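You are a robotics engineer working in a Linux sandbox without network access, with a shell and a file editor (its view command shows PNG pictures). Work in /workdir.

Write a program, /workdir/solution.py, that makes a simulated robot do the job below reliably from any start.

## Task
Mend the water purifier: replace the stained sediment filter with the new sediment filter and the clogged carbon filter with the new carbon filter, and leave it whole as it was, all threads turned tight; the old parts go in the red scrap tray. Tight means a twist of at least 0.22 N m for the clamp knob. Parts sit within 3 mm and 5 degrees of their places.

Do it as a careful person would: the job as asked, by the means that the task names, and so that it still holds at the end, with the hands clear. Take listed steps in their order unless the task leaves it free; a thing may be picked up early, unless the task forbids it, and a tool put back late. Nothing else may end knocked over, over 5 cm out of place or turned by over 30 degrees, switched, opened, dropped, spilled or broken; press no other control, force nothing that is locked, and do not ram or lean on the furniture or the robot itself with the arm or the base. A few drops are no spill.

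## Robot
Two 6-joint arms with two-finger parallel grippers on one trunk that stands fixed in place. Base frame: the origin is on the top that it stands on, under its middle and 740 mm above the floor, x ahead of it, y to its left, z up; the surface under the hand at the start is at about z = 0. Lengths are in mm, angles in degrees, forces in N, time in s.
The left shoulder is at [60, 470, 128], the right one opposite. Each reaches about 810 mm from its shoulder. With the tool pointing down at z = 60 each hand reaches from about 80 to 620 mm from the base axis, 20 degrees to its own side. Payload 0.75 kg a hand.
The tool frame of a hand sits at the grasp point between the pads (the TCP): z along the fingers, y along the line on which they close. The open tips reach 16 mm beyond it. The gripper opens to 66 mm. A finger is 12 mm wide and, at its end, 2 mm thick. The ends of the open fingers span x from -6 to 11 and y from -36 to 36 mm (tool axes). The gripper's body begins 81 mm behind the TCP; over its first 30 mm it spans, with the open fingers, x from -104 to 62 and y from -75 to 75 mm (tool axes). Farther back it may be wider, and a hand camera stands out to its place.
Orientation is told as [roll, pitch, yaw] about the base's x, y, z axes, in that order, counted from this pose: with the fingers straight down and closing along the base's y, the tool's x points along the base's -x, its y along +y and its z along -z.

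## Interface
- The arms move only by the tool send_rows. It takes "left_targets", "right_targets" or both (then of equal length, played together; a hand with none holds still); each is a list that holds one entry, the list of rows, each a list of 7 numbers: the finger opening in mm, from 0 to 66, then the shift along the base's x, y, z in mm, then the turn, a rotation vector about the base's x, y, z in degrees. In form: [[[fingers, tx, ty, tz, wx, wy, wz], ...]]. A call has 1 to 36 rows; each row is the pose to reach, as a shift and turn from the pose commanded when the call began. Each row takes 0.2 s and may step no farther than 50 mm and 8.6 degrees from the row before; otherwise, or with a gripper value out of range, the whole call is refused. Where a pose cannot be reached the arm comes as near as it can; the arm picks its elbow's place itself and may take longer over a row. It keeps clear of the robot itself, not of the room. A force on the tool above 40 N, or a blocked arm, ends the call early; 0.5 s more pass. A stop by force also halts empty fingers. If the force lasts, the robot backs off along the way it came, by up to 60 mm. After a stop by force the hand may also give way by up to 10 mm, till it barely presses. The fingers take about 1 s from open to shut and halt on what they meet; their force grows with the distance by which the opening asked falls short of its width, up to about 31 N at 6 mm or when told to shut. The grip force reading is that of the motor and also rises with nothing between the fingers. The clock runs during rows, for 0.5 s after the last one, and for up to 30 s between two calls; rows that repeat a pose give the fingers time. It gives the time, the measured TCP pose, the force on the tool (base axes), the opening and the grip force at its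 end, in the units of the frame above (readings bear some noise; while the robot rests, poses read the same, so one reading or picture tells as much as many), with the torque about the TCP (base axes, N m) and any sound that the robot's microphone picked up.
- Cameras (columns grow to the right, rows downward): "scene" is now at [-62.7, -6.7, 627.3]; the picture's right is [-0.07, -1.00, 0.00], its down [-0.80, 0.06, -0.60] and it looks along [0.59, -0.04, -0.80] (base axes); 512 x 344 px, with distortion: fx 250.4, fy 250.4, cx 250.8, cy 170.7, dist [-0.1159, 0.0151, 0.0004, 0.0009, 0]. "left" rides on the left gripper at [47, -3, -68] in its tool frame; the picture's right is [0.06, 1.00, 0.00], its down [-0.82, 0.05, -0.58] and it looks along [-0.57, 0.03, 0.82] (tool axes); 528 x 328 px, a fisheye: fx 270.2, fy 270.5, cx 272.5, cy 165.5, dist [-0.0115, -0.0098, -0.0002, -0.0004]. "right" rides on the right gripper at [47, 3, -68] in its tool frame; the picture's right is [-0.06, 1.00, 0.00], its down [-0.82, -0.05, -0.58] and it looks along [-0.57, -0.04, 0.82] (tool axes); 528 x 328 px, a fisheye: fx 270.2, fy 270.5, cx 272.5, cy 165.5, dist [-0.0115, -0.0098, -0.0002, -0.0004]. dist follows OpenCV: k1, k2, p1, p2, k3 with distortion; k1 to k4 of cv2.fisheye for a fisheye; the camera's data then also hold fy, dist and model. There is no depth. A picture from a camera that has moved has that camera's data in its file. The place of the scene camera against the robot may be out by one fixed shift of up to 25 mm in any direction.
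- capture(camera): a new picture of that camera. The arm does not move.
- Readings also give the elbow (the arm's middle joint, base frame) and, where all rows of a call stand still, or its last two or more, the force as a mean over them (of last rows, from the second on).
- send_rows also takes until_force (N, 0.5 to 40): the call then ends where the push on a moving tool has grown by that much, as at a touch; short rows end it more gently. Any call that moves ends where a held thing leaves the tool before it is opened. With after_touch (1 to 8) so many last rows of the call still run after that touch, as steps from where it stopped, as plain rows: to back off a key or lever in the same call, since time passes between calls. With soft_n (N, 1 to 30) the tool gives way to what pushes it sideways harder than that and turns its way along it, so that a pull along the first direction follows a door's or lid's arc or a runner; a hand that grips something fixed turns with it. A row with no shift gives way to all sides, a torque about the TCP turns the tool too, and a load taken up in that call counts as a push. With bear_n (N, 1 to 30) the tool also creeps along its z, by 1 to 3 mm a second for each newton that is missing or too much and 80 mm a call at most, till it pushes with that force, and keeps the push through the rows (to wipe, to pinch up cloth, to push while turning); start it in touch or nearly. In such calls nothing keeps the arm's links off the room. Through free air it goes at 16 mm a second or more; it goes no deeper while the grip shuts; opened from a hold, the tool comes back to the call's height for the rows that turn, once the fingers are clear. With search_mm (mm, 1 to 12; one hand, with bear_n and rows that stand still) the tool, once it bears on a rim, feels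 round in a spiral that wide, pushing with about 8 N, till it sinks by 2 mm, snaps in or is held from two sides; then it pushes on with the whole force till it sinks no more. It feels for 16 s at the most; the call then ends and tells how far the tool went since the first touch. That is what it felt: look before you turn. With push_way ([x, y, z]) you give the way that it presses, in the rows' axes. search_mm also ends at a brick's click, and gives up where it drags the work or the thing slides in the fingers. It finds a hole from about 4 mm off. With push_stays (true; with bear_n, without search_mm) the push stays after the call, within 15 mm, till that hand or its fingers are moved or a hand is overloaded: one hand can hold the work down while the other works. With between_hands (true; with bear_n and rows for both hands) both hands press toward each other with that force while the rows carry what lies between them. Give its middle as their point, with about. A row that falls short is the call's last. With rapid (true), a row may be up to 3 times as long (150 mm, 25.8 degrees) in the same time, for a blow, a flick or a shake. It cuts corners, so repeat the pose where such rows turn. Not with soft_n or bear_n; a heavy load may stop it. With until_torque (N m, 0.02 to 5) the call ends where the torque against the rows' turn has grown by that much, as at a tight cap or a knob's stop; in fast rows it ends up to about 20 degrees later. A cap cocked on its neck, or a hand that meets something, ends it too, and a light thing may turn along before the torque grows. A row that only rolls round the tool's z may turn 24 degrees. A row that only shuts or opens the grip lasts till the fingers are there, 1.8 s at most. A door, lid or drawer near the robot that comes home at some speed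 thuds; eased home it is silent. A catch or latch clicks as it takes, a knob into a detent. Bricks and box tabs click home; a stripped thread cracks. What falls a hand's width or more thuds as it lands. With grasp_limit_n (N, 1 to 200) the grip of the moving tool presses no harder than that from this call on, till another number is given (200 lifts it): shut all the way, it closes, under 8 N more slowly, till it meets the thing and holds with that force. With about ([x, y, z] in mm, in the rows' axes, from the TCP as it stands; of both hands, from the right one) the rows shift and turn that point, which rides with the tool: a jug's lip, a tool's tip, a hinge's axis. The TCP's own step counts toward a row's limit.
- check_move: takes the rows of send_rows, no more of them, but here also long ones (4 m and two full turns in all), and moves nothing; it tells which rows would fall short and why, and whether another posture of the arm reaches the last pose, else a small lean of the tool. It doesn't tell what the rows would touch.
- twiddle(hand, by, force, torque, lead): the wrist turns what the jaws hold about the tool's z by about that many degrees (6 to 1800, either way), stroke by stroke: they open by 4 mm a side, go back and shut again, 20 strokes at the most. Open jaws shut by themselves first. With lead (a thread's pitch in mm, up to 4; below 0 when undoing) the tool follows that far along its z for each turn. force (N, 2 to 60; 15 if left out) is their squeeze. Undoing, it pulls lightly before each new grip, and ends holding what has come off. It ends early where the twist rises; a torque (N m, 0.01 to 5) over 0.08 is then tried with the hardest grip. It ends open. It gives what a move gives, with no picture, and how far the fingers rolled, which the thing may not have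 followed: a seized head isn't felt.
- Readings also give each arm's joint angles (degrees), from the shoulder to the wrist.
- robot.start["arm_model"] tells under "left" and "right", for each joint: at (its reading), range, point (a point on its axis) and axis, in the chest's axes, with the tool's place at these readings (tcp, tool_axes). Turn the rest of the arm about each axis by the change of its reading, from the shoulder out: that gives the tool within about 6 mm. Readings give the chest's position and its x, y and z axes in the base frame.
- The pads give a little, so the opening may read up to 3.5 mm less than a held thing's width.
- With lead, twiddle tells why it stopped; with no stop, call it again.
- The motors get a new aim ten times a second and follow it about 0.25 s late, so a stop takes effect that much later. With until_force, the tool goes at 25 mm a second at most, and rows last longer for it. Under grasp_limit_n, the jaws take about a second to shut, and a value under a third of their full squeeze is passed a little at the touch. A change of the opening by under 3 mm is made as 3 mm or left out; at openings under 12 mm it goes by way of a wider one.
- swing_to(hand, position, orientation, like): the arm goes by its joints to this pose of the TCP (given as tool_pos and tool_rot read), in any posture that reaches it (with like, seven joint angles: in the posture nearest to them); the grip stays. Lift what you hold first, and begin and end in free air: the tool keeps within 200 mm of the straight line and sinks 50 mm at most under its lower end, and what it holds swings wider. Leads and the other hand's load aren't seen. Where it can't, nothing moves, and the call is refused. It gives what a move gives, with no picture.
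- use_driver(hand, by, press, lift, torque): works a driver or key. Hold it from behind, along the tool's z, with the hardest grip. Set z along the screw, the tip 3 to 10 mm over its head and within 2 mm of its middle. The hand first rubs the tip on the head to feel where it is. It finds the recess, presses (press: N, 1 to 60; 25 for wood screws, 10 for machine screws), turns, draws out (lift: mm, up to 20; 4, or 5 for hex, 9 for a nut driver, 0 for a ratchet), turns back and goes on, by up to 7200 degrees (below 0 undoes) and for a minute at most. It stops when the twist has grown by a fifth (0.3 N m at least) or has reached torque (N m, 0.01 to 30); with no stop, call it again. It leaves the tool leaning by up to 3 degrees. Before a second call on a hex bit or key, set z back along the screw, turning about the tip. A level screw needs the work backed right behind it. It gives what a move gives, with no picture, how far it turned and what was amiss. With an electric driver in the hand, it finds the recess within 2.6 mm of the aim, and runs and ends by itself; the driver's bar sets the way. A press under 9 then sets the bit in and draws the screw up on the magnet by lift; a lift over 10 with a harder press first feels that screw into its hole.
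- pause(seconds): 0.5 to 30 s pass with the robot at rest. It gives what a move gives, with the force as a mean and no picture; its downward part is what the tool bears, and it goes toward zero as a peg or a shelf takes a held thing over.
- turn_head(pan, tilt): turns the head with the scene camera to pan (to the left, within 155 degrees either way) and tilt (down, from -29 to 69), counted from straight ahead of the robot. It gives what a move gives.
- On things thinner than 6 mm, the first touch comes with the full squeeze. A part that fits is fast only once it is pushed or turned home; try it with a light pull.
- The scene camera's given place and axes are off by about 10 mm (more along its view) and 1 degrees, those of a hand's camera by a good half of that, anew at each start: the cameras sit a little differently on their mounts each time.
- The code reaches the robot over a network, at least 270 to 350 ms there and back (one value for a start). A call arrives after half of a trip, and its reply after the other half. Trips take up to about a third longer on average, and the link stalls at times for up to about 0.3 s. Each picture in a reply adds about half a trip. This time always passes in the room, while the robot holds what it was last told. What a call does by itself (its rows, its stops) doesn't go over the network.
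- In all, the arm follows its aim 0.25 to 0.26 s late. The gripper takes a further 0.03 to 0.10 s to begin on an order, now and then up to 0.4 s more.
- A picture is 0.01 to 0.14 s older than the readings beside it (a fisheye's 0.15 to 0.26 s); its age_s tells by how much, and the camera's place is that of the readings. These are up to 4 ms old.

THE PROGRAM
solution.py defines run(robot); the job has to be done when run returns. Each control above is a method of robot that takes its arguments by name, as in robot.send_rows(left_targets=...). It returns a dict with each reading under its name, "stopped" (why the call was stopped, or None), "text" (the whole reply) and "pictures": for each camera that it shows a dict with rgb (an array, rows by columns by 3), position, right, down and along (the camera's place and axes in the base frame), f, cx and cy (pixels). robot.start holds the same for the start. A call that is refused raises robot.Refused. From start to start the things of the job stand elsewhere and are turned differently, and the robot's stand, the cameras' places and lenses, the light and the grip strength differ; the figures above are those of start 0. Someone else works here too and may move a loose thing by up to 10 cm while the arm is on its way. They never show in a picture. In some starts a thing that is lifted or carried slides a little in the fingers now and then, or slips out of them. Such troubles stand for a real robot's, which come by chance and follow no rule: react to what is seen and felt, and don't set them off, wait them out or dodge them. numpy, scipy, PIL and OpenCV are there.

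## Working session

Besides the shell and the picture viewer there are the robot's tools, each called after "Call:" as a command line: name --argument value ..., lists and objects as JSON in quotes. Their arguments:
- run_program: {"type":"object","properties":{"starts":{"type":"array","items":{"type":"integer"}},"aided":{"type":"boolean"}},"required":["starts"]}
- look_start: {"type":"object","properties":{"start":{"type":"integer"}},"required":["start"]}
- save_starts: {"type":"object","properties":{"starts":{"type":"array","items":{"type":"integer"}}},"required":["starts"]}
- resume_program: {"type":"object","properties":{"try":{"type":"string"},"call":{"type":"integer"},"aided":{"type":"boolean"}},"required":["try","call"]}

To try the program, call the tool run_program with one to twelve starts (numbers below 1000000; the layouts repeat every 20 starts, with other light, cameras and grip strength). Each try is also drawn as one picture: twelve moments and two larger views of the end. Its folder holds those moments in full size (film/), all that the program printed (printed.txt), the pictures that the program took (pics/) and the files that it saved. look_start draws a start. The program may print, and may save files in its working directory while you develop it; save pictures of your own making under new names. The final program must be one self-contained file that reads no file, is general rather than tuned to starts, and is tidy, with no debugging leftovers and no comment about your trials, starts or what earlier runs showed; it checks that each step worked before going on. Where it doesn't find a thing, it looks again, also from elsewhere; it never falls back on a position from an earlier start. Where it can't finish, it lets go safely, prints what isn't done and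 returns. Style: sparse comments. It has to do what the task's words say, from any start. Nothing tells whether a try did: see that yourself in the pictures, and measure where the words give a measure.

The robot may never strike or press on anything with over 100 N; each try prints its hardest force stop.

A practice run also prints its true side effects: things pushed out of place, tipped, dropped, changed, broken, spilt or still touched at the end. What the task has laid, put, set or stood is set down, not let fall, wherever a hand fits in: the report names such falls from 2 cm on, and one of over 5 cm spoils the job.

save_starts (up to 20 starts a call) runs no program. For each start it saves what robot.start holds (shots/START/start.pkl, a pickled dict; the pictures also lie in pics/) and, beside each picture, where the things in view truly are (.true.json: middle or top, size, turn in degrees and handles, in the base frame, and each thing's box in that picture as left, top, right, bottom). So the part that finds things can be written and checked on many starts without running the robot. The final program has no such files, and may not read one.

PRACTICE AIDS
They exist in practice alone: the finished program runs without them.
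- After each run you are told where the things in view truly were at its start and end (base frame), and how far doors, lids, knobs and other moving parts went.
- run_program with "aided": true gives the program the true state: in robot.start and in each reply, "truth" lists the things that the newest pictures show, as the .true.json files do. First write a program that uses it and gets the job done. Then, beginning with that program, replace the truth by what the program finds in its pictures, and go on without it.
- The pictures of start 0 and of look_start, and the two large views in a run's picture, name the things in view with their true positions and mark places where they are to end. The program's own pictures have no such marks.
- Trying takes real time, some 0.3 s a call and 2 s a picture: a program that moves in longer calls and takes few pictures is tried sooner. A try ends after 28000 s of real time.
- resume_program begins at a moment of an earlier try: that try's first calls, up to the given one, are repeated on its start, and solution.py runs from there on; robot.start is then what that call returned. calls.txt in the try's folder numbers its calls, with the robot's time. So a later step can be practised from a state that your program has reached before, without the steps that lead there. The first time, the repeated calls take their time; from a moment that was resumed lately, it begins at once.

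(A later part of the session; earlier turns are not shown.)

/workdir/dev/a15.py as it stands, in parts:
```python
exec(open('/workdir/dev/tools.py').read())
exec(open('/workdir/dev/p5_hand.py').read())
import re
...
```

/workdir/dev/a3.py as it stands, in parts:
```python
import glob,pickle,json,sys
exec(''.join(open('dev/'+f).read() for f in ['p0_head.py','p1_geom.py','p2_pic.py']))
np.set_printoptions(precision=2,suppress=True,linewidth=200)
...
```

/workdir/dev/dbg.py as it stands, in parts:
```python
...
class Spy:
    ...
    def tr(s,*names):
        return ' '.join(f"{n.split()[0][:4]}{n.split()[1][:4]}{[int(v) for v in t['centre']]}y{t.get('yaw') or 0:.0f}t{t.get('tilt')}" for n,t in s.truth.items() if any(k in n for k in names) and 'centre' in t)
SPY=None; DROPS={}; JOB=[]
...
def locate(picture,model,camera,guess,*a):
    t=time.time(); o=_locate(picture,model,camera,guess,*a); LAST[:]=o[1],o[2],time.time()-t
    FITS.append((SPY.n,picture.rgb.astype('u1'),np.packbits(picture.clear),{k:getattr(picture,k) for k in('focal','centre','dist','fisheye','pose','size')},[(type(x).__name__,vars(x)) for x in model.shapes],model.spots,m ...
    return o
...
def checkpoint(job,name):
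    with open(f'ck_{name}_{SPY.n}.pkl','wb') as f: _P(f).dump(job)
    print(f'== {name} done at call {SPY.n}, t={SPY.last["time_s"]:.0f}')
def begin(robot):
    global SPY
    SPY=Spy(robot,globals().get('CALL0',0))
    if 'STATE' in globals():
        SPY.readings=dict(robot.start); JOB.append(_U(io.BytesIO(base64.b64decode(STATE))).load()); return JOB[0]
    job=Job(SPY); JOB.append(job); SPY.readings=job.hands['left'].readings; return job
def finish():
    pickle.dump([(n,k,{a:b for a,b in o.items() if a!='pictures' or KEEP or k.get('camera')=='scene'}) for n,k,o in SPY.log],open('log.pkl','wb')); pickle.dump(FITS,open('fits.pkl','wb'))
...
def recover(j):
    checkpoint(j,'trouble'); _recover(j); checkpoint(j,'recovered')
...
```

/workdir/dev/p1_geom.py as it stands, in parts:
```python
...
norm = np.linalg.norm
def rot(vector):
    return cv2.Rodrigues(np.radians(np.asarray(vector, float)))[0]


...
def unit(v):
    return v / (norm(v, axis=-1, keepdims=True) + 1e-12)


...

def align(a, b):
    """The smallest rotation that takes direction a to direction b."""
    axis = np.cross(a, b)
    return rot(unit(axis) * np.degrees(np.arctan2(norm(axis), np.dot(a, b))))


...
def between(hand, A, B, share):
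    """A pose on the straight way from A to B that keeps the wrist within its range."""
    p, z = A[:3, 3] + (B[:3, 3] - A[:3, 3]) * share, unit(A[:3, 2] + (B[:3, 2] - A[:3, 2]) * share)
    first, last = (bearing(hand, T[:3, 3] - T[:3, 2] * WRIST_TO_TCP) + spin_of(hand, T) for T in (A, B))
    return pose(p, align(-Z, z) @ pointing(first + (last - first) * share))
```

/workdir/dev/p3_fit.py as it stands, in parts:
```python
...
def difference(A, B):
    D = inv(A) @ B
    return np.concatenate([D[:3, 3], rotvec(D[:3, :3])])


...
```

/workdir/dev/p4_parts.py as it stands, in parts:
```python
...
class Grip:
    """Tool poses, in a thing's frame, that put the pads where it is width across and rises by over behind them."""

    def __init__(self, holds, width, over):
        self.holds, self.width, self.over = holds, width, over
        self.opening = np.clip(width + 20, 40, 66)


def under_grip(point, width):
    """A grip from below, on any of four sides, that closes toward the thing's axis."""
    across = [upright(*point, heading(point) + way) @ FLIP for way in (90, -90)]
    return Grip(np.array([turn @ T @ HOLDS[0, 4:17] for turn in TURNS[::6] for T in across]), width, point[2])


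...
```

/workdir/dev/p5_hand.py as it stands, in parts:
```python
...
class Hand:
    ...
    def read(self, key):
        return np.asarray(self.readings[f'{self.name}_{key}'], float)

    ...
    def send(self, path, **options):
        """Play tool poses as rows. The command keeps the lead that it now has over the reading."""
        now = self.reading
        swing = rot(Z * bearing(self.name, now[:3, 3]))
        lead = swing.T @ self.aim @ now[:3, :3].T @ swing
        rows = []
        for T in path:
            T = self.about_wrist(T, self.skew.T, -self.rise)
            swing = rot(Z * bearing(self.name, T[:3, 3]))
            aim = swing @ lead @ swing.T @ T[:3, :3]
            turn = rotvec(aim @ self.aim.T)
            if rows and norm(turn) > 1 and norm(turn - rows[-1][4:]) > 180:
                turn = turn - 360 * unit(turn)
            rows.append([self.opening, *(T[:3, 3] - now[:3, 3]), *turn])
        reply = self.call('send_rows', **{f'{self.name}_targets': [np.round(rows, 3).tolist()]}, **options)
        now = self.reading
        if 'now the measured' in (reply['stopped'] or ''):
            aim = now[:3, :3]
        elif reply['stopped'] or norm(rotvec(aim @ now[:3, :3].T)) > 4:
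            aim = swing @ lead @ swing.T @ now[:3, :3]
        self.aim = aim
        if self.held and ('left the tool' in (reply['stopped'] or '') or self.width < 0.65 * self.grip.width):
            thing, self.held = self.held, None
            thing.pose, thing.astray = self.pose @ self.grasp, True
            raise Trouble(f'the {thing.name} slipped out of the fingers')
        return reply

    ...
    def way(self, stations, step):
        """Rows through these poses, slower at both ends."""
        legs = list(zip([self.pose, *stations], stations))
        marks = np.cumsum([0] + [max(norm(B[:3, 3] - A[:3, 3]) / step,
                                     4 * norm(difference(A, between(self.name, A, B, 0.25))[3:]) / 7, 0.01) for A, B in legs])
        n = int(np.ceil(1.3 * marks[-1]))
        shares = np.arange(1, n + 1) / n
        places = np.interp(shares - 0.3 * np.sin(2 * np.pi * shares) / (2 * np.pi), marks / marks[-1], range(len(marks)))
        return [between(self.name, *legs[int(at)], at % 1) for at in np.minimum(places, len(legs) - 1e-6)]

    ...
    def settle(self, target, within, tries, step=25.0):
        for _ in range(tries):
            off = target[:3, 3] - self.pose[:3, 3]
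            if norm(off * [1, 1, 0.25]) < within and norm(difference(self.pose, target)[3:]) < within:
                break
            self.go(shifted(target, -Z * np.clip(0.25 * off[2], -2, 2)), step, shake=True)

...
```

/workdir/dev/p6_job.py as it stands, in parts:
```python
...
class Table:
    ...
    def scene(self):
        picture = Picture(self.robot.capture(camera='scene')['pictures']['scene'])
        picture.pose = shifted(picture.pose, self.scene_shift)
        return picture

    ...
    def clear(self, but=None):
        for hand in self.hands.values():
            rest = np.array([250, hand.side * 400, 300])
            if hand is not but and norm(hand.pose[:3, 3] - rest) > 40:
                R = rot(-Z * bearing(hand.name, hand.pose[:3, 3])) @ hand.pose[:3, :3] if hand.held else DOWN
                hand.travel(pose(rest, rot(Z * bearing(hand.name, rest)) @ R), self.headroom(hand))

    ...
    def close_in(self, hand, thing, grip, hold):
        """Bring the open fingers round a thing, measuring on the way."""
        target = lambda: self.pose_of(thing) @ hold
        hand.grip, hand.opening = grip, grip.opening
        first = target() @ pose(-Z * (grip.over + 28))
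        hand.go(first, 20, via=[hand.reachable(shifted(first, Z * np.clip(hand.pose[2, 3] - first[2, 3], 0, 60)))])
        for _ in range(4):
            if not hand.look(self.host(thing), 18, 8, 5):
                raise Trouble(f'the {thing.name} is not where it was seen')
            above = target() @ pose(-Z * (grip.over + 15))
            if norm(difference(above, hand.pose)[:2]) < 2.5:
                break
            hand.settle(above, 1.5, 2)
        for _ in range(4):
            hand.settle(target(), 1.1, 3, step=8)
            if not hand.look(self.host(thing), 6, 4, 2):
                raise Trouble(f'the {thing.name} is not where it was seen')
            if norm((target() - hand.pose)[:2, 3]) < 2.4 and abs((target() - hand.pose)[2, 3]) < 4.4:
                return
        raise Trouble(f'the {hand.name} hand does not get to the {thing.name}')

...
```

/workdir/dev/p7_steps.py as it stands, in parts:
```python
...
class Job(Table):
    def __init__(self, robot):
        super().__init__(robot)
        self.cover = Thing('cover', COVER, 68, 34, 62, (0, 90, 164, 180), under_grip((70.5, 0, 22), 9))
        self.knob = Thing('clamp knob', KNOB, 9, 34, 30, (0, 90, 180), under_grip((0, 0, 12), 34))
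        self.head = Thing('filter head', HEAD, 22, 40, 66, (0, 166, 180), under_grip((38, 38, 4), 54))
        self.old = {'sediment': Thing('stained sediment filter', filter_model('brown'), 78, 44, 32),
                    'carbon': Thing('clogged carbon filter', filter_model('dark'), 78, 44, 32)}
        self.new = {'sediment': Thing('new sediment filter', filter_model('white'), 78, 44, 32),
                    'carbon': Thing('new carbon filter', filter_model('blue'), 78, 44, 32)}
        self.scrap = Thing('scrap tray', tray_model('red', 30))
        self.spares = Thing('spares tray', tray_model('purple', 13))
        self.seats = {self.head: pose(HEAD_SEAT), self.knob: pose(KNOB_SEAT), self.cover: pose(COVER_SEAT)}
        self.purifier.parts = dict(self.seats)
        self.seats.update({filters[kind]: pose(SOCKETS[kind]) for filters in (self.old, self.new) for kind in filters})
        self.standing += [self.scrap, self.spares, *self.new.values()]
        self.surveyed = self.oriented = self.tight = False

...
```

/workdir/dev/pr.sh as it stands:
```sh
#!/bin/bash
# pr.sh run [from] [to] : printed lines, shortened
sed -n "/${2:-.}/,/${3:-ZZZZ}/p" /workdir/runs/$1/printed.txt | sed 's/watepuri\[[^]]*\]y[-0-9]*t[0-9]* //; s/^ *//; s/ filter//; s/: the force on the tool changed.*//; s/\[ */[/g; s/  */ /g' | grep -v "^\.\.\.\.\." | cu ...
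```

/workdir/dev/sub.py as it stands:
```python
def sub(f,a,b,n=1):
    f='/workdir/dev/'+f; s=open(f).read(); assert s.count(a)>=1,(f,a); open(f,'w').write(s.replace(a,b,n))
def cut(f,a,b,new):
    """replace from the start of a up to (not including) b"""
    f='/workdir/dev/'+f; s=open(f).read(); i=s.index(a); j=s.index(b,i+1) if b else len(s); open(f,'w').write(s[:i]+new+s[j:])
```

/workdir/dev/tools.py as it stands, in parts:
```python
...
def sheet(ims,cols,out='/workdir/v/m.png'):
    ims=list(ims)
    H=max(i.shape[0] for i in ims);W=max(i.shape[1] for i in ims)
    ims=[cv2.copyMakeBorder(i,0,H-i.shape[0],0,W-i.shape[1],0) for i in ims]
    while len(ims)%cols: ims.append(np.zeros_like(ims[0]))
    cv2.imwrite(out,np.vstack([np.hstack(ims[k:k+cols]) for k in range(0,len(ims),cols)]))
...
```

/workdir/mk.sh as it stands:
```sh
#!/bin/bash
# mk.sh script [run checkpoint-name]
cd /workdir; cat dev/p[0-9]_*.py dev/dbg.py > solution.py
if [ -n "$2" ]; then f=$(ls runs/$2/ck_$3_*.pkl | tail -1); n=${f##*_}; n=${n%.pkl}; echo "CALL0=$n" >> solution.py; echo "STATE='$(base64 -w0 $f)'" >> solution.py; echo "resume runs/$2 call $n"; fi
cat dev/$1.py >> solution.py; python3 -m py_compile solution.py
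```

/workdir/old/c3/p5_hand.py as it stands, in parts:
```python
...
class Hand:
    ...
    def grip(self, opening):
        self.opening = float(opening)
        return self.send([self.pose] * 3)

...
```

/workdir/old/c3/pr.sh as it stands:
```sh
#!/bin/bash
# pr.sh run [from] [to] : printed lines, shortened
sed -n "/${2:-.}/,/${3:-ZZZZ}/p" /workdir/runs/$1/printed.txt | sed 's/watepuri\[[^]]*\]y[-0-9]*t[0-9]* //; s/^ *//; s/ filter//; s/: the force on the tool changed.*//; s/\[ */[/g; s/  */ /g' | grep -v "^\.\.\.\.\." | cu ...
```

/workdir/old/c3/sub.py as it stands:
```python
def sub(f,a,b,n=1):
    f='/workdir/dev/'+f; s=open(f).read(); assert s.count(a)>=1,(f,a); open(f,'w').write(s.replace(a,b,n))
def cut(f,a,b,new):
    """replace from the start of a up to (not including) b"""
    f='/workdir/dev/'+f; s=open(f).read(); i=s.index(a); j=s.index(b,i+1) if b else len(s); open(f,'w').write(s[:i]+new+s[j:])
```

Call:
run_program --starts '[11,6]' --aided true

```text
start 11: the program crashed; ended at 479 s after 131 calls; force stops 1, the hardest at 44 N; side effects: wp cover is still touched; picture: runs/040_start11/film.png
truly, at the start (base frame, mm): water purifier middle [283.0, -79.0, 83.0], turned -83.0 degrees; new sediment filter middle [334.0, 329.0, 54.0], turned 177.0 degrees; new carbon filter middle [390.0, 261.0, 54.0], turned -84.0 degrees; membrane filter middle [322.0, -85.0, 76.0], turned -83.0 degrees; mineral filter middle [313.0, -9.0, 76.0], turned -83.0 degrees; purifier cover middle [280.0, -51.0, 164.0], turned -83.0 degrees; stained sediment filter middle [238.0, -18.0, 76.0], turned -83.0 degrees; clogged carbon filter middle [247.0, -94.0, 76.0], turned -83.0 degrees; scrap top [388.0, -345.0, 4.0], turned -118.0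 degrees; red scrap tray middle [388.0, -345.0, 15.0], turned -118.0 degrees; blue shorts middle [511.0, 528.0, 34.0], its own corners (two of the hem, then the upper outer ends) [[521.0, 574.0, 1.0], [392.0, 565.0, 1.0], [393.0, 460.0, 6.0], [541.0, 435.0, 2.0]], the middle of its top edge [435.0, 508.0, 1.0], 18% lying open; purple spares tray middle [386.0, 296.0, 7.0], turned -84.0 degrees; purifier leaflet middle [607.0, -37.0, 133.0], turned -90.0 degrees
truly, at the end (base frame, mm): water purifier middle [283.0, -79.0, 83.0], turned -83.0 degrees; new sediment filter middle [334.0, 329.0, 54.0], turned 177.0 degrees; new carbon filter middle [390.0, 261.0, 54.0], turned -84.0 degrees; membrane filter middle [322.0, -85.0, 76.0], turned -83.0 degrees; mineral filter middle [313.0, -9.0, 76.0], turned -83.0 degrees; filter head middle [280.0, -51.0, 135.0], turned -83.0 degrees; purifier cover middle [70.0, 94.0, 42.0], turned -149.0 degrees; clamp knob middle [280.0, -51.0, 162.0], turned -83.0 degrees; stained sediment filter middle [238.0, -18.0, 76.0], turned -83.0 degrees; clogged carbon filter middle [247.0, -94.0, 76.0], turned -83.0 degrees; scrap top [388.0, -345.0, 4.0], turned -118.0 degrees; red scrap tray middle [388.0, -345.0, 15.0], turned -118.0 degrees; purple spares tray middle [386.0, 296.0, 7.0], turned -84.0 degrees; blue shorts middle [511.0, 528.0, 34.0], its own corners (two of the hem, then the upper outer ends) [[521.0, 574.0, 1.0], [392.0, 565.0, 1.0], [393.0, 460.0, 6.0], [541.0, 435.0, 2.0]], the middle of its top edge [435.0, 508.0, 1.0], 18% lying open
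6.8] l178 -> [77.1 92.6 31.1] l175 q0.87 c0.80
        try #116 [ 14.8 119.8  38.4] l177 -> [69.6 86.3 38.2] l170 q0.71 c0.90
        try #116 [53.2 88.8 74.5] l93 -> [71.  69.1 65.3] l84 q0.44 c0.87
        try #116 [ 76.9 108.6  44.6] l9 -> [80.  94.  24.6] l9 q0.63 c0.50
        try #116 [54.2 93.6 73. ] l92 -> [103.5 105.1  78.6] l92 q0.45 c0.48
        try #116 [ 76.9 117.5  38.3] l1 -> [65.9 86.4 49.2] l5 q0.65 c0.52
   SEARCH #116 54s cover [66.6 86.9 39. ] lean 159 puricove[75, 91, 42]y-148t160
      choose left cover cost 11 spin 9 lean 26 0.1s
      choose right cover cost 33 spin 41 lean 31 0.1s
      look #118 l cover ok q0.99 c0.99 1.0s [72.  85.1 33.2] l159 d [ 6.   4.2  4.1  0.1 -0.4  0.2] puricove[75, 91, 42]y-148t160
      choose left cover cost 12 spin 9 lean 29 0.1s
      look #120 l cover ok q0.97 c0.80 0.9s [77.8 72.5 33.8] l160 d [-1.8 13.  -0.3 -1.4  1.2  0.8] puricove[75, 91, 42]y-148t160
      look #123 l cover ok q0.82 c1.00 0.9s [77.9 76.4 35.5] l160 d [ 1.1 -3.6 -2.3 -0.3  0.2  0. ] puricove[75, 91, 42]y-148t160
      look #125 l cover ok q0.76 c1.00 0.3s [80.2 77.1 42.4] l160 d [-0.1  1.1 -7.3  0.7 -0.1 -0. ] puricove[75, 91, 42]y-148t160
    close_in #125 t464 left [144.6 113.8  41.8] z [ -6.  -27.5 -49.9] q6 -21.2 F [ 2.8 -1.4  0.3] Tz -0.11 w 40.0
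    seize #126 t467 left [144.3 113.6  42. ] z [ -6.2 -27.6 -49.8] q6 -21.9 F [ 0.1 -1.7  0.9] Tz 0.00 w 5.2
SLIP 127 cover at [88.4 88.2 92.1] t=469  w 5.2
Trying to take the cover off: the cover slipped out of the fingers.
GAVE UP take the cover off
Traceback (most recent call last):
  File "solution.py", line 1789, in run
    full(job,0,1)
    ~~~~^^^^^^^^^
  File "solution.py", line 1784, in full
    finally: finish(); print('.'*2500)
             ~~~~~~^^
  File "solution.py", line 1770, in finish
    pickle.dump([(n,k,{a:b for a,b in o.items() if a!='pictures' or KEEP or k.get('camera')=='scene'}) for n,k,o in SPY.log],open('log.pkl','wb')); pickle.dump(FITS,open('fits.pkl','wb'))
                                                                                                                                                    ~~~~~~~~~~~^^^^^^^^^^^^^^^^^^^^^^^^^^^^
_pickle.PicklingError: Can't pickle <class '<run_path>.Fit'>: import of module '<run_path>' failed

start 6: the program crashed; ended at 472 s after 151 calls; force stops 0; side effects: none; picture: runs/040_start6/film.png
truly, at the start (base frame, mm): water purifier middle [252.0, -22.0, 83.0], turned -125.0 degrees; new sediment filter middle [385.0, 326.0, 54.0], turned -81.0 degrees; new carbon filter middle [397.0, 255.0, 54.0], turned -81.0 degrees; purifier cover middle [268.0, 1.0, 164.0], turned -125.0 degrees; stained sediment filter middle [258.0, 53.0, 76.0], turned -125.0 degrees; clogged carbon filter middle [215.0, -9.0, 76.0], turned -125.0 degrees; scrap top [330.0, -288.0, 4.0], turned -113.0 degrees; red scrap tray middle [330.0, -288.0, 15.0], turned -113.0 degrees; purple spares tray middle [391.0, 291.0, 7.0], turned -81.0 degrees; purifier leaflet middle [612.0, 96.0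, 133.0], turned -88.0 degrees
truly, at the end (base frame, mm): 
337.9  37.7] l165 q0.68 c0.70
        try #129 [290.1 329.8  42.9] l159 -> [288.8 333.2  40. ] l155 q0.66 c0.78
        try #129 [302.8 341.2  39.3] l5 -> [281.4 336.1  41.8] l0 q0.68 c0.30
        try #129 [268.4 328.8  38.1] l3 -> [281.4 336.1  41.8] l0 q0.68 c0.30
   SEARCH #129 38s cover [285.5 333.2  42.4] lean 180 puricove[279, 339, 39]y102t180
      choose left cover cost 3 spin 31 lean 0 0.1s
      choose right cover cost 474 spin 27 lean 24 0.1s
      look #133 l cover ok q0.97 c0.80 1.1s [283.9 330.5  31.4] l180 d [ 2.2 -2.2 11.1  0.2  0.2  0.1] puricove[279, 339, 39]y102t180
      choose left cover cost 3 spin 31 lean 0 0.1s
      look #135 l cover ok q0.96 c0.68 0.5s [304.5 338.1  26.5] l180 d [-21.8   2.8   4.8   0.    0.    0.5] puricove[279, 339, 39]y102t180
      look #138 l cover ok q0.78 c0.61 0.7s [303.1 337.   23.4] l179 d [ 0.9 -0.7  3.2 -0.   1.1  0.2] puricove[279, 339, 39]y102t180
      look #140 l cover ok q0.70 c0.74 0.3s [307.4 339.4  19.3] l179 d [-5.   1.4  4.   0.   0.2  0.4] puricove[279, 339, 39]y102t180
      look #142 l cover ok q0.65 c0.91 0.3s [308.5 338.6  14.9] l178 d [-1.2 -0.4  4.4  1.   0.3 -0.1] puricove[279, 339, 39]y102t180
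      look #144 l cover ok q0.61 c0.97 0.3s [310.4 342.2  13.3] l177 d [-3.3  3.7  1.4  0.9  1.  -2.4] puricove[279, 339, 40]y104t178
      look #147 l cover ok q0.72 c0.92 0.4s [315.3 345.1  12.2] l174 d [-4.9  3.8  0.9  3.3 -0.9  0.1] puricove[279, 341, 40]y105t174
Trying to take the cover off: the left hand does not get to the cover.
GAVE UP take the cover off
Traceback (most recent call last):
  File "solution.py", line 1789, in run
    full(job,0,1)
    ~~~~^^^^^^^^^
  File "solution.py", line 1784, in full
    finally: finish(); print('.'*2500)
             ~~~~~~^^
  File "solution.py", line 1770, in finish
    pickle.dump([(n,k,{a:b for a,b in o.items() if a!='pictures' or KEEP or k.get('camera')=='scene'}) for n,k,o in SPY.log],open('log.pkl','wb')); pickle.dump(FITS,open('fits.pkl','wb'))
                                                                                                                                                    ~~~~~~~~~~~^^^^^^^^^^^^^^^^^^^^^^^^^^^^
_pickle.PicklingError: Can't pickle <class '<run_path>.Fit'>: import of module '<run_path>' failed
```

```bash
cd /workdir && python3 - <<'E'
exec(open('dev/sub.py').read())
sub('dbg.py','camera,guess,a,o))','camera,guess,a,tuple(o)))')
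E
dev/pr.sh 040_start11 "DROP" | grep -v "try #" | head -50; echo; dev/pr.sh 040_start6 DROP | head -24
```

```text
DROP cover
SLIP 26 cover at [252.9 0.5 191.3] t=66 w 0.0
Trying to take the cover off: the cover slipped out of the fingers.
== trouble done at call 26, t=66
SEARCH #33 29s cover [65.6 89.3 39.5] lean 159 puricove[73, 93, 42]y-148t160
choose left cover cost 11 spin 9 lean 26 0.0s
choose right cover cost 31 spin 41 lean 32 0.0s
look #35 l cover ok q0.97 c0.99 1.0s [68.3 90.5 32.2] l159 d [4.9 0.4 5.7 0.2 0.6 -0.1] puricove[73, 93, 42]y-148t160
choose left cover cost 11 spin 9 lean 25 0.1s
look #37 l cover ok q0.98 c0.75 0.7s [73.9 79.2 34. ] l159 d [-1. 10.5 -1.6 -3.3 -0. 1.2] puricove[73, 93, 42]y-148t160
look #39 l cover ok q0.93 c0.83 0.6s [73.1 86.2 40.1] l160 d [-0.4 -6.3 -6.9 -0.1 0.8 -0.1] puricove[73, 93, 42]y-148t160
look #41 l cover ok q0.81 c0.80 0.7s [73.5 82.4 36.7] l160 d [0.2 3.5 3.9 0.3 -0.5 0. ] puricove[73, 93, 42]y-148t160
look #44 l cover ok q0.78 c1.00 0.8s [73.5 85. 39.9] l160 d [-0.1 -2.2 -3.6 -0.3 0. -0.1] puricove[73, 93, 42]y-148t160
look #47 l cover ok q0.74 c1.00 0.2s [77.9 77.5 40.3] l160 d [0.4 9. -0.1 0.6 -0.1 0. ] puricove[73, 93, 42]y-148t160
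look #49 l cover ok q0.77 c1.00 0.3s [81.2 71.1 38.5] l160 d [0.7 7.3 2. 0.2 -0. 0. ] puricove[73, 93, 42]y-148t160
look #53 l cover ok q0.76 c1.00 0.3s [84.9 65.1 36.3] l160 d [1.1 7.2 2.1 0.3 0.1 -0.1] puricove[73, 93, 42]y-148t160
look #55 l cover ok q0.76 c0.75 0.2s [87.4 59.3 34. ] l160 d [0.5 5.9 2.5 -0.4 -0.1 0.1] puricove[73, 93, 42]y-148t160
Trying to take the cover off: the left hand does not get to the cover.
== trouble done at call 55, t=159
SEARCH #63 56s cover [59.1 86.3 26.2] lean 167 puricove[73, 93, 42]y-148t160
choose left cover cost 9 spin 14 lean 20 0.2s
choose right cover cost 17 spin 40 lean 21 0.1s
look #66 l cover ok q0.82 c0.94 1.3s [72.1 87.7 36.8] l168 d [8.7 4.5 -13.2 -0.5 1. 0.1] puricove[73, 93, 42]y-148t160
choose left cover cost 9 spin 12 lean 20 0.1s
look #68 l cover ok q0.67 c0.89 0.6s [73.5 90.8 20.9] l168 d [6.1 -2.2 15. -0.2 -0.2 0.3] puricove[74, 93, 42]y-148t160
look #71 l cover ok q0.91 c0.74 0.8s [76.6 80.9 17.1] l168 d [-1.2 9.8 4.2 -0.5 0.4 0.1] puricove[74, 93, 42]y-148t160
look #73 l cover ok q0.91 c0.71 1.0s [87.2 56.7 22.2] l160 d [2.5 24.9 -3.7 -2.2 -8.1 0.2] puricove[74, 93, 42]y-148t160
look #76 l cover ok q0.65 c0.86 0.8s [97.1 42.1 35.4] l159 d [-2.6 17.8 -12.1 -0.8 -0.1 0.6] puricove[74, 93, 42]y-148t160
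look #80 l cover ok q0.85 c0.46 0.3s [90.8 44. 30.1] l159 d [-2.4 -3.7 6.3 2. -0.3 -0.9] puricove[74, 93, 42]y-148t160
look #82 l cover ok q0.60 c0.74 0.3s [95.3 40.3 33.3] l160 d [0.4 6. -3.6 0.7 0.9 -0.2] puricove[74, 93, 42]y-148t160
look #84 l cover FAIL q0.61 c0.32 0.3s [95.3 40.3 33.3] l160 d [-0. 0. -0. 0. -0. 0.] puricove[75, 93, 42]y-148t160
Trying to take the cover off: the cover is not where it was seen.
== trouble done at call 84, t=273
SEARCH #92 62s cover [70.3 91.5 37.8] lean 159 puricove[75, 93, 42]y-148t160
choose left cover cost 11 spin 8 lean 26 0.1s
choose right cover cost 31 spin 41 lean 31 0.1s
look #94 l cover ok q0.94 c0.97 0.9s [66.9 77.5 26.6] l158 d [-4.5 10.1 13.8 -0.9 -0.9 0.5] puricove[75, 93, 42]y-148t160
choose left cover cost 21 spin 111 lean 18 0.1s
look #96 l cover ok q0.97 c0.62 0.4s [78.7 93.9 27. ] l158 d [16.8 -9.1 -7.2 -0.4 -0.1 0.2] puricove[75, 93, 42]y-148t160
look #99 l cover ok q0.81 c0.64 0.8s [83.6 95.8 17.5] l159 d [7.6 -0.1 6.9 -0.7 1. 0. ] puricove[75, 93, 42]y-148t160
look #101 l cover ok q0.89 c0.67 0.7s [89.8 99.2 8.1] l159 d [9.9 -0.2 6.3 0.3 0.1 -0.1] puricove[75, 93, 42]y-148t160
look #103 l cover ok q0.91 c0.62 0.9s [77.9 96. -2.7] l160 d [-7.5 -1.7 14.3 2.1 0.1 0. ] puricove[75, 93, 42]y-148t160
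STOP 108 stopped in row 3 (left hand): the force on the tool passed its limit at 44 N (the readings are from after the 
Trying to take the cover off: the left hand met something.
== trouble done at call 108, t=383
SEARCH #116 54s cover [66.6 86.9 39. ] lean 159 puricove[75, 91, 42]y-148t160
choose left cover cost 11 spin 9 lean 26 0.1s
choose right cover cost 33 spin 41 lean 31 0.1s
look #118 l cover ok q0.99 c0.99 1.0s [72. 85.1 33.2] l159 d [6. 4.2 4.1 0.1 -0.4 0.2] puricove[75, 91, 42]y-148t160
choose left cover cost 12 spin 9 lean 29 0.1s

DROP cover
SLIP 25 cover at [225.4 92.6 193.6] t=67 w 0.0
Trying to take the cover off: the cover slipped out of the fingers.
== trouble done at call 25, t=67
try #33 [282.8 336.9 41.7] l179 -> [276.2 332.7 37.2] l180 q0.99 c0.75
try #33 [270.7 323.2 44.1] l171 -> [282.3 331.7 30.6] l173 q0.88 c0.69
try #33 [280.1 335.9 43.4] l171 -> [275. 335.3 39.4] l169 q0.76 c0.77
try #33 [280.2 335.9 40.6] l159 -> [282.1 335.3 30. ] l164 q0.78 c0.86
try #33 [315.1 347.6 41.4] l179 -> [274.8 334.8 34.5] l176 q0.86 c0.82
try #33 [294.7 336.9 74.5] l89 -> [294.4 331.2 58.2] l89 q0.41 c0.82
try #33 [293.5 343.2 44.6] l3 -> [276.2 332.7 57. ] l0 q0.70 c0.39
try #33 [273.3 368.8 40.5] l178 -> [276.2 332.7 37.2] l180 q0.99 c0.75
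try #33 [327.1 366.1 32.6] l3 -> [285. 327.4 24.8] l0 q0.69 c0.27
try #33 [257.3 322.7 39.5] l2 -> [276.2 332.7 57. ] l0 q0.70 c0.39
SEARCH #33 45s cover [276.2 332.7 37.2] lean 180 puricove[271, 338, 39]y108t180
choose left cover cost 2 spin -23 lean 0 0.0s
choose right cover cost 458 spin 34 lean 24 0.1s
look #37 l cover ok q0.84 c0.65 0.9s [286.6 334.3 27.3] l177 d [-8.8 -2.5 9.9 -0.9 -2.2 -0.3] puricove[271, 338, 39]y108t180
choose left cover cost 3 spin -23 lean 3 0.0s
look #39 l cover ok q0.95 c0.58 0.4s [287.6 328.2 16.9] l178 d [1.2 -5.4 10.3 1.2 0.5 0.8] puricove[271, 338, 39]y108t180
look #41 l cover ok q0.83 c0.49 0.4s [280.4 309.4 24.2] l179 d [11.9 -15.8 -7.7 -0.4 1.1 0.2] puricove[271, 338, 39]y108t180
look #43 l cover ok q0.72 c0.59 0.8s [280.7 315.3 11.2] l178 d [-1.5 6.6 13.1 1.8 -0.7 -1.3] puricove[271, 338, 39]y108t180
look #45 l cover ok q0.80 c0.46 0.4s [289.8 314.9 15.9] l175 d [-6.1 -3.2 -4.4 0.5 -3.6 1.7] puricove[271, 338, 39]y108t180
look #48 l cover ok q0.71 c0.41 0.3s [282.2 308.4 15.3] l177 d [8. -4.3 -0.1 -0.7 1.9 3.5] puricove[269, 336, 40]y104t177
```

```bash
cd /workdir && ls runs/040_start11/pics | tr '\n' ' '; ls runs/040_start6/pics | head -30 | tr '\n' ' '; cat runs/040_start11/pics/$(ls runs/040_start11/pics | grep left.*json | tail -1) | head -c 600
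```

```text
000_left.json 000_left.png 000_right.json 000_right.png 000_scene.json 000_scene.png 003_left.json 003_left.png 005_right.json 005_right.png 006_scene.json 006_scene.png 009_right.json 009_right.png 012_scene.json 012_scene.png 013_scene.json 013_scene.png 014_scene.json 014_scene.png 015_scene.json 015_scene.png 016_scene.json 016_scene.png 019_left.json 019_left.png 022_left.json 022_left.png 026_left.json 026_left.png 029_left.json 029_left.png 041_scene.json 041_scene.png 044_left.json 044_left.png 047_left.json 047_left.png 049_left.json 049_left.png 052_left.json 052_left.png 055_left.json 055_left.png 059_left.json 059_left.png 063_left.json 063_left.png 065_left.json 065_left.png 070_left.json 070_left.png 073_left.json 073_left.png 080_scene.json 080_scene.png 083_left.json 083_left.png 087_left.json 087_left.png 089_left.json 089_left.png 093_left.json 093_left.png 095_left.json 095_left.png 099_left.json 099_left.png 104_left.json 104_left.png 106_left.json 106_left.png 108_left.json 108_left.png 115_scene.json 115_scene.png 118_left.json 118_left.png 121_left.json 121_left.png 123_left.json 123_left.png 126_left.json 126_left.png 129_left.json 129_left.png 131_left.json 131_left.png 143_scene.json 143_scene.png 146_left.json 146_left.png 149_left.json 149_left.png 151_left.json 151_left.png 154_left.json 154_left.png 156_left.json 156_left.png 000_left.json 000_left.png 000_right.json 000_right.png 000_scene.json 000_scene.png 004_left.json 004_left.png 005_right.json 005_right.png 006_scene.json 006_scene.png 009_right.json 009_right.png 012_scene.json 012_scene.png 013_scene.json 013_scene.png 014_scene.json 014_scene.png 015_scene.json 015_scene.png 016_scene.json 016_scene.png 018_left.json 018_left.png 022_left.json 022_left.png 028_left.json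 028_left.png {"position": [123.6, 184.3, 87.3], "right": [0.8003, 0.4858, -0.3514], "down": [0.5434, -0.3399, 0.7676], "along": [0.2535, -0.8052, -0.536], "f": 270.2, "cx": 272.5, "cy": 165.5, "fy": 270.5, "dist": [-0.0115, -0.0098, -0.0002, -0.0004], "model": "fisheye", "age_s": 0.236}
```

```bash
cd /workdir && python3 - <<'E'
exec(open('dev/tools.py').read())
fs=['040_start11/pics/047','040_start11/pics/049','040_start11/pics/055','040_start6/pics/'+sorted(os.listdir('runs/040_start6/pics'))[-2][:3]]
ims=[cv2.resize(cv2.imread(f'runs/{f}_left.png'),None,fx=1.45,fy=1.45,interpolation=cv2.INTER_CUBIC) for f in fs]
sheet(ims,2)
E
```

```text
(no output)
```

View /workdir/v/m.png

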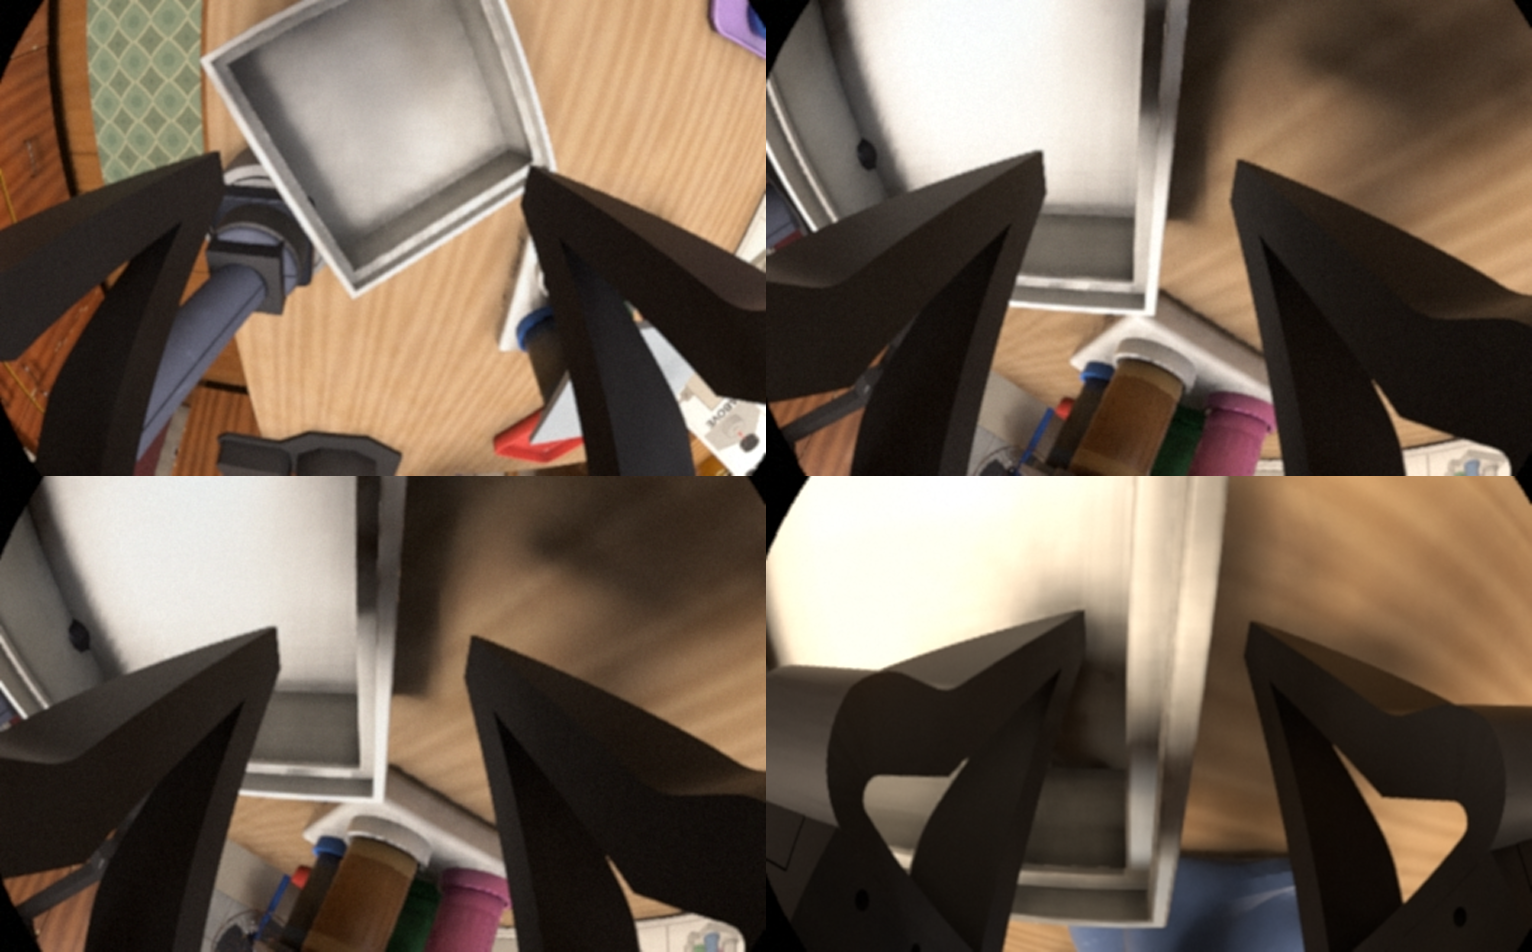

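```bash
cd /workdir && python3 - <<'E'
exec(open('dev/sub.py').read())
sub('p4_parts.py','def under_grip(point, width):','def under_grip(point, width, over):')
sub('p4_parts.py','width, point[2])','width, over)')
sub('p4_parts.py',"that put the pads where it is width across and rises by over behind them.","that put the pads where it is width across. Drawn back by over, the hand is clear.")
sub('p7_steps.py','under_grip((70.5, 0, 22), 9)','under_grip((70.5, 0, 24), 7, 60)')
sub('p7_steps.py','under_grip((0, 0, 12), 34)','under_grip((0, 0, 13), 34, 13)')
sub('p7_steps.py','under_grip((38, 38, 4), 54)','under_grip((38, 38, 4), 54, 10)')
sub('p5_hand.py','self.width < 0.65 * self.grip.width','self.width < max(self.grip.width - 12, 2.5)')
sub('p6_job.py','''            above = target() @''','''            if grip.width < 15:  # a wall leaves the fingers room enough, and cannot be measured from nearer
                return hand.settle(target(), 2, 2, step=10)
            above = target() @''')
E
./mk.sh g1; cat > dev/g2.py <<'E'
def run(robot):
    job=begin(robot); renew(job)
    try:
        try: job.recover()
        except Trouble as e: print('TROUBLE',e); checkpoint(job,'again')
        job.clear(); job.scene(); print(SPY.tr(''))
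    finally: finish(); print('.'*2500)
E
cat >> dev/dbg.py <<'E'
def renew(job):
    class R:
        start={}
    H=Hand; globals()['Hand']=lambda *a:None; new=Job(R); globals()['Hand']=H
    for a,b in zip([job.cover,job.head,job.knob,*job.old.values(),*job.new.values()],[new.cover,new.head,new.knob,*new.old.values(),*new.new.values()]):
        for h in job.hands.values():
            if h.grip is a.top: h.grip=b.top
            elif h.grip is a.under and h.grip: h.grip=b.under
        for k in 'own contact depth leans top under'.split(): setattr(a,k,getattr(b,k))
E
ls runs/040_start11/ck* runs/040_start6/ck*; cp runs/040_start11/ck_trouble_26.pkl runs/040_start11/ck_t_26.pkl; cp runs/040_start6/ck_trouble_25.pkl runs/040_start6/ck_t_25.pkl; ./mk.sh g2 040_start11 t
```

```text
runs/040_start11/ck_s0_13.pkl
runs/040_start11/ck_trouble_108.pkl
runs/040_start11/ck_trouble_26.pkl
runs/040_start11/ck_trouble_55.pkl
runs/040_start11/ck_trouble_84.pkl
runs/040_start6/ck_s0_13.pkl
runs/040_start6/ck_trouble_120.pkl
runs/040_start6/ck_trouble_25.pkl
runs/040_start6/ck_trouble_56.pkl
runs/040_start6/ck_trouble_90.pkl
resume runs/040_start11 call 26
```

Call:
resume_program --try "runs/040_start11" --call 26 --aided true

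```text
start 11: the program crashed; ended at 166 s after 31 calls; force stops 0; side effects: wp cover is still touched; picture: runs/041_start11/film.png
truly, at the start (base frame, mm): water purifier middle [283.0, -79.0, 83.0], turned -83.0 degrees; new sediment filter middle [334.0, 329.0, 54.0], turned 177.0 degrees; new carbon filter middle [390.0, 261.0, 54.0], turned -84.0 degrees; membrane filter middle [322.0, -85.0, 76.0], turned -83.0 degrees; mineral filter middle [313.0, -9.0, 76.0], turned -83.0 degrees; purifier cover middle [280.0, -51.0, 164.0], turned -83.0 degrees; stained sediment filter middle [238.0, -18.0, 76.0], turned -83.0 degrees; clogged carbon filter middle [247.0, -94.0, 76.0], turned -83.0 degrees; scrap top [388.0, -345.0, 4.0], turned -118.0 degrees; red scrap tray middle [388.0, -345.0, 15.0], turned -118.0 degrees; blue shorts middle [511.0, 528.0, 34.0], its own corners (two of the hem, then the upper outer ends) [[521.0, 574.0, 1.0], [392.0, 565.0, 1.0], [393.0, 460.0, 6.0], [541.0, 435.0, 2.0]], the middle of its top edge [435.0, 508.0, 1.0], 18% lying open; purple spares tray middle [386.0, 296.0, 7.0], turned -84.0 degrees; purifier leaflet middle [607.0, -37.0, 133.0], turned -90.0 degrees
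truly, at the end (base frame, mm): water purifier middle [283.0, -79.0, 83.0], turned -83.0 degrees; new sediment filter middle [334.0, 329.0, 54.0], turned 177.0 degrees; new carbon filter middle [390.0, 261.0, 54.0], turned -84.0 degrees; membrane filter middle [322.0, -85.0, 76.0], turned -83.0 degrees; mineral filter middle [313.0, -9.0, 76.0], turned -83.0 degrees; filter head middle [280.0, -51.0, 135.0], turned -83.0 degrees; purifier cover middle [275.0, -4.0, 323.0], turned 36.0 degrees; clamp knob middle [280.0, -51.0, 162.0], turned -83.0 degrees; stained sediment filter middle [238.0, -18.0, 76.0], turned -83.0 degrees; clogged carbon filter middle [247.0, -94.0, 76.0], turned -83.0 degrees; scrap top [388.0, -345.0, 4.0], turned -118.0 degrees; purple spares tray middle [386.0, 296.0, 7.0], turned -84.0 degrees; purifier leaflet middle [607.0, -37.0, 133.0], turned -90.0 degrees
............................................................................................................................................................................................................................................................................................................................................................................................................................................................................................................................................................
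Traceback (most recent call last):
  File "solution.py", line 1801, in run
    try: job.recover()
         ~~~~~~~~~~~^^
  File "solution.py", line 1776, in recover
    checkpoint(j,'trouble'); _recover(j); checkpoint(j,'recovered')
                             ~~~~~~~~^^^
  File "solution.py", line 1626, in recover
    self.rescue(thing)
    ~~~~~~~~~~~^^^^^^^
  File "solution.py", line 1281, in rescue
    self.park(self.hand_over(hand) if upturned else hand)
              ~~~~~~~~~~~~~~^^^^^^
  File "solution.py", line 1266, in hand_over
    self.clear(taker)
    ~~~~~~~~~~^^^^^^^
  File "solution.py", line 1025, in clear
    hand.travel(pose(rest, rot(Z * bearing(hand.name, rest)) @ R), self.headroom(hand))
    ~~~~~~~~~~~^^^^^^^^^^^^^^^^^^^^^^^^^^^^^^^^^^^^^^^^^^^^^^^^^^^^^^^^^^^^^^^^^^^^^^^^
  File "solution.py", line 822, in travel
    self.go(target, 32 if target[2, 3] > height - 8 else 20)
    ~~~~~~~^^^^^^^^^^^^^^^^^^^^^^^^^^^^^^^^^^^^^^^^^^^^^^^^^
  File "solution.py", line 787, in go
    if self.send(path[:36])['stopped']:
       ~~~~~~~~~^^^^^^^^^^^
  File "solution.py", line 1717, in send
    try: return _send(h,*a,**k)
                ~~~~~^^^^^^^^^^
  File "solution.py", line 749, in send
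    reply = self.call('send_rows', **{f'{self.name}_targets': [np.round(rows, 3).tolist()]}, **options)
  File "solution.py", line 695, in call
    reply = getattr(self.robot, control)(**arguments)
  File "solution.py", line 1667, in g
    o=f(**k); s.last.update(o)
Refused: row 7 steps farther than a row can; nothing moved
```

```bash
cd /workdir && dev/pr.sh 041_start11 | grep -v "try #" | head -40
```

```text
== trouble done at call 26, t=66
SEARCH #33 28s cover [65.8 90.6 32.8] lean 159 puricove[73, 93, 42]y-148t160
choose left cover cost 11 spin 9 lean 25 0.1s
choose right cover cost 31 spin 41 lean 32 0.1s
look #36 l cover ok q0.98 c0.95 1.0s [70.5 86.7 33.5] l159 d [2.3 5. -1.7 -0.9 -0.6 0.2] puricove[73, 93, 42]y-148t160
choose left cover cost 12 spin 9 lean 29 0.1s
look #38 l cover ok q0.99 c1.00 0.3s [67.6 97.5 44.8] l160 d [-2.6 -12.1 -11.3 -1.7 1.3 0.7] puricove[73, 93, 42]y-148t160
close_in #39 t116 left [133.8 136.4 44.6] z [-6.7 -27. -50.1] q6 -20.9 F [-0.4 -2.7 -0.6] Tz 0.04 w 40.0
seize #40 t118 left [133.6 136.8 44.3] z [-6.7 -26.9 -50.1] q6 -21.2 F [1.4 -3. 0. ] Tz 0.03 w 6.7
lift #41 t120 left [132.6 142.2 59.9] z [-7. -25.6 -50.8] q6 -14.6 F [-0.2 0.6 -7.9] Tz 0.00 w 6.4
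carry #42 t126 left [267.2 20.8 256.9] z [1.7 -57.3 -0.9] q6 -45.9 F [-3.9 5.4 -2.7] Tz -0.13 w 6.1
look #44 r cover ok q0.95 c0.90 3.6s [276.9 1.8 325.6] l85 d [5.3 9.6 -11.7 -2.1 -5.8 -4.2] puricove[274, -3, 322]y31t85
look #46 r cover ok q0.95 c0.92 0.8s [276.9 1.9 326.8] l85 d [-0.9 -0.4 0.1 -0.5 -0.4 -0. ] puricove[275, -3, 324]y32t85
look #49 r cover ok q0.93 c0.92 1.3s [276.8 1.5 326.8] l85 d [0.2 0.2 0.3 0.2 -0.1 -0. ] puricove[275, -3, 324]y33t84
look #51 r cover ok q0.93 c0.92 1.0s [277.1 1.5 327.1] l85 d [-0.4 0.2 0. -0.1 -0. 0.2] puricove[275, -4, 324]y34t84
look #53 r cover ok q0.95 c0.91 0.3s [277.1 1.3 327. ] l85 d [0.3 0.1 0.2 0. -0.1 -0.1] puricove[275, -4, 324]y34t84
close_in #53 t157 right [267.8 -37.6 341. ] z [11.2 48.3 -28.7] q6 -28.6 F [1.4 0.7 1.3] Tz 0.13 w 53.9
seize #54 t160 right [267.4 -38. 340.3] z [11. 48.3 -28.8] q6 -28.8 F [0.2 0.7 0.4] Tz -0.16 w 32.8
Traceback (most recent call last):
File "<frozen runpy>", line 203, in _run_module_as_main
File "<frozen runpy>", line 88, in _run_code
File "solution.py", line 1801, in run
try: job.recover()
~~~~~~~~~~~^^
File "solution.py", line 1776, in recover
checkpoint(j,'trouble'); _recover(j); checkpoint(j,'recovered')
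~~~~~~~~^^^
File "solution.py", line 1626, in recover
self.rescue(thing)
~~~~~~~~~~~^^^^^^^
File "solution.py", line 1281, in rescue
self.park(self.hand_over(hand) if upturned else hand)
~~~~~~~~~~~~~~^^^^^^
File "solution.py", line 1266, in hand_over
self.clear(taker)
~~~~~~~~~~^^^^^^^
File "solution.py", line 1025, in clear
hand.travel(pose(rest, rot(Z * bearing(hand.name, rest)) @ R), self.headroom(hand))
```

View /workdir/runs/041_start11/film.png

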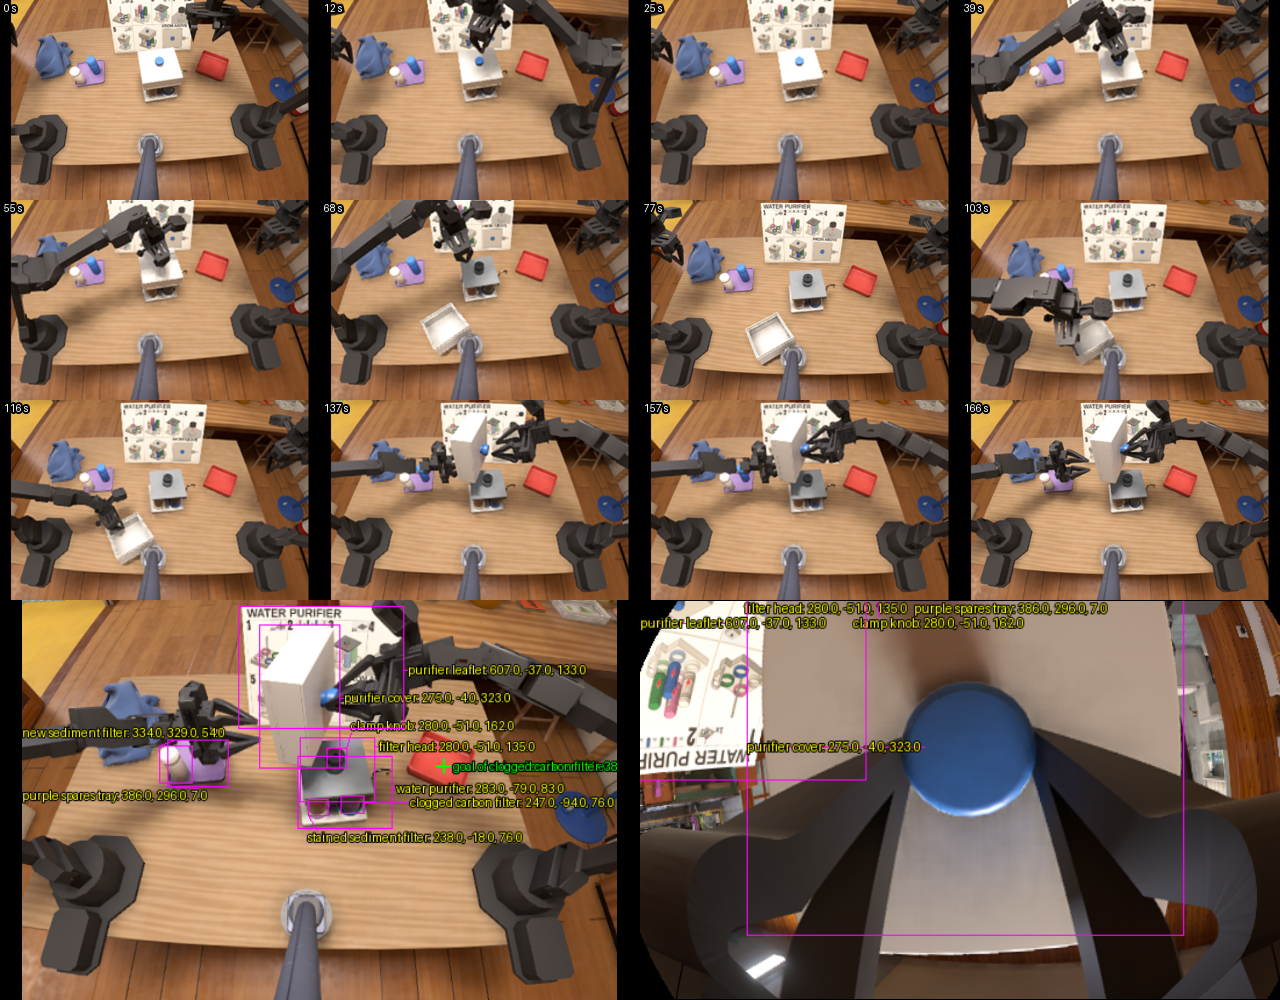

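```bash
cd /workdir && python3 - <<'E'
exec(open('dev/sub.py').read())
sub('p1_geom.py','''def align(a, b):
    """The smallest rotation that takes direction a to direction b."""
    axis = np.cross(a, b)
    return rot(unit(axis) * np.degrees(np.arctan2(norm(axis), np.dot(a, b))))''','''def align(a, b, share=1.0):
    """The smallest rotation that takes direction a to direction b, or a share of it."""
    axis = np.cross(a, b)
    return rot(unit(axis) * share * np.degrees(np.arctan2(norm(axis), np.dot(a, b))))''')
sub('p1_geom.py','unit(A[:3, 2] + (B[:3, 2] - A[:3, 2]) * share)','align(A[:3, 2], B[:3, 2], share) @ A[:3, 2]')
cut('p5_hand.py','        marks = np.cumsum','        n = int(np.ceil(1.3','''        turn = lambda A, B: 5 * max(norm(difference(between(self.name, A, B, s), between(self.name, A, B, s + 0.2))[3:]) for s in (0, 0.8))
        marks = np.cumsum([0] + [max(norm(B[:3, 3] - A[:3, 3]) / step, turn(A, B) / 7, 0.01) for A, B in legs])
''')
E
./mk.sh g2 040_start11 t
```

```text
resume runs/040_start11 call 26
```

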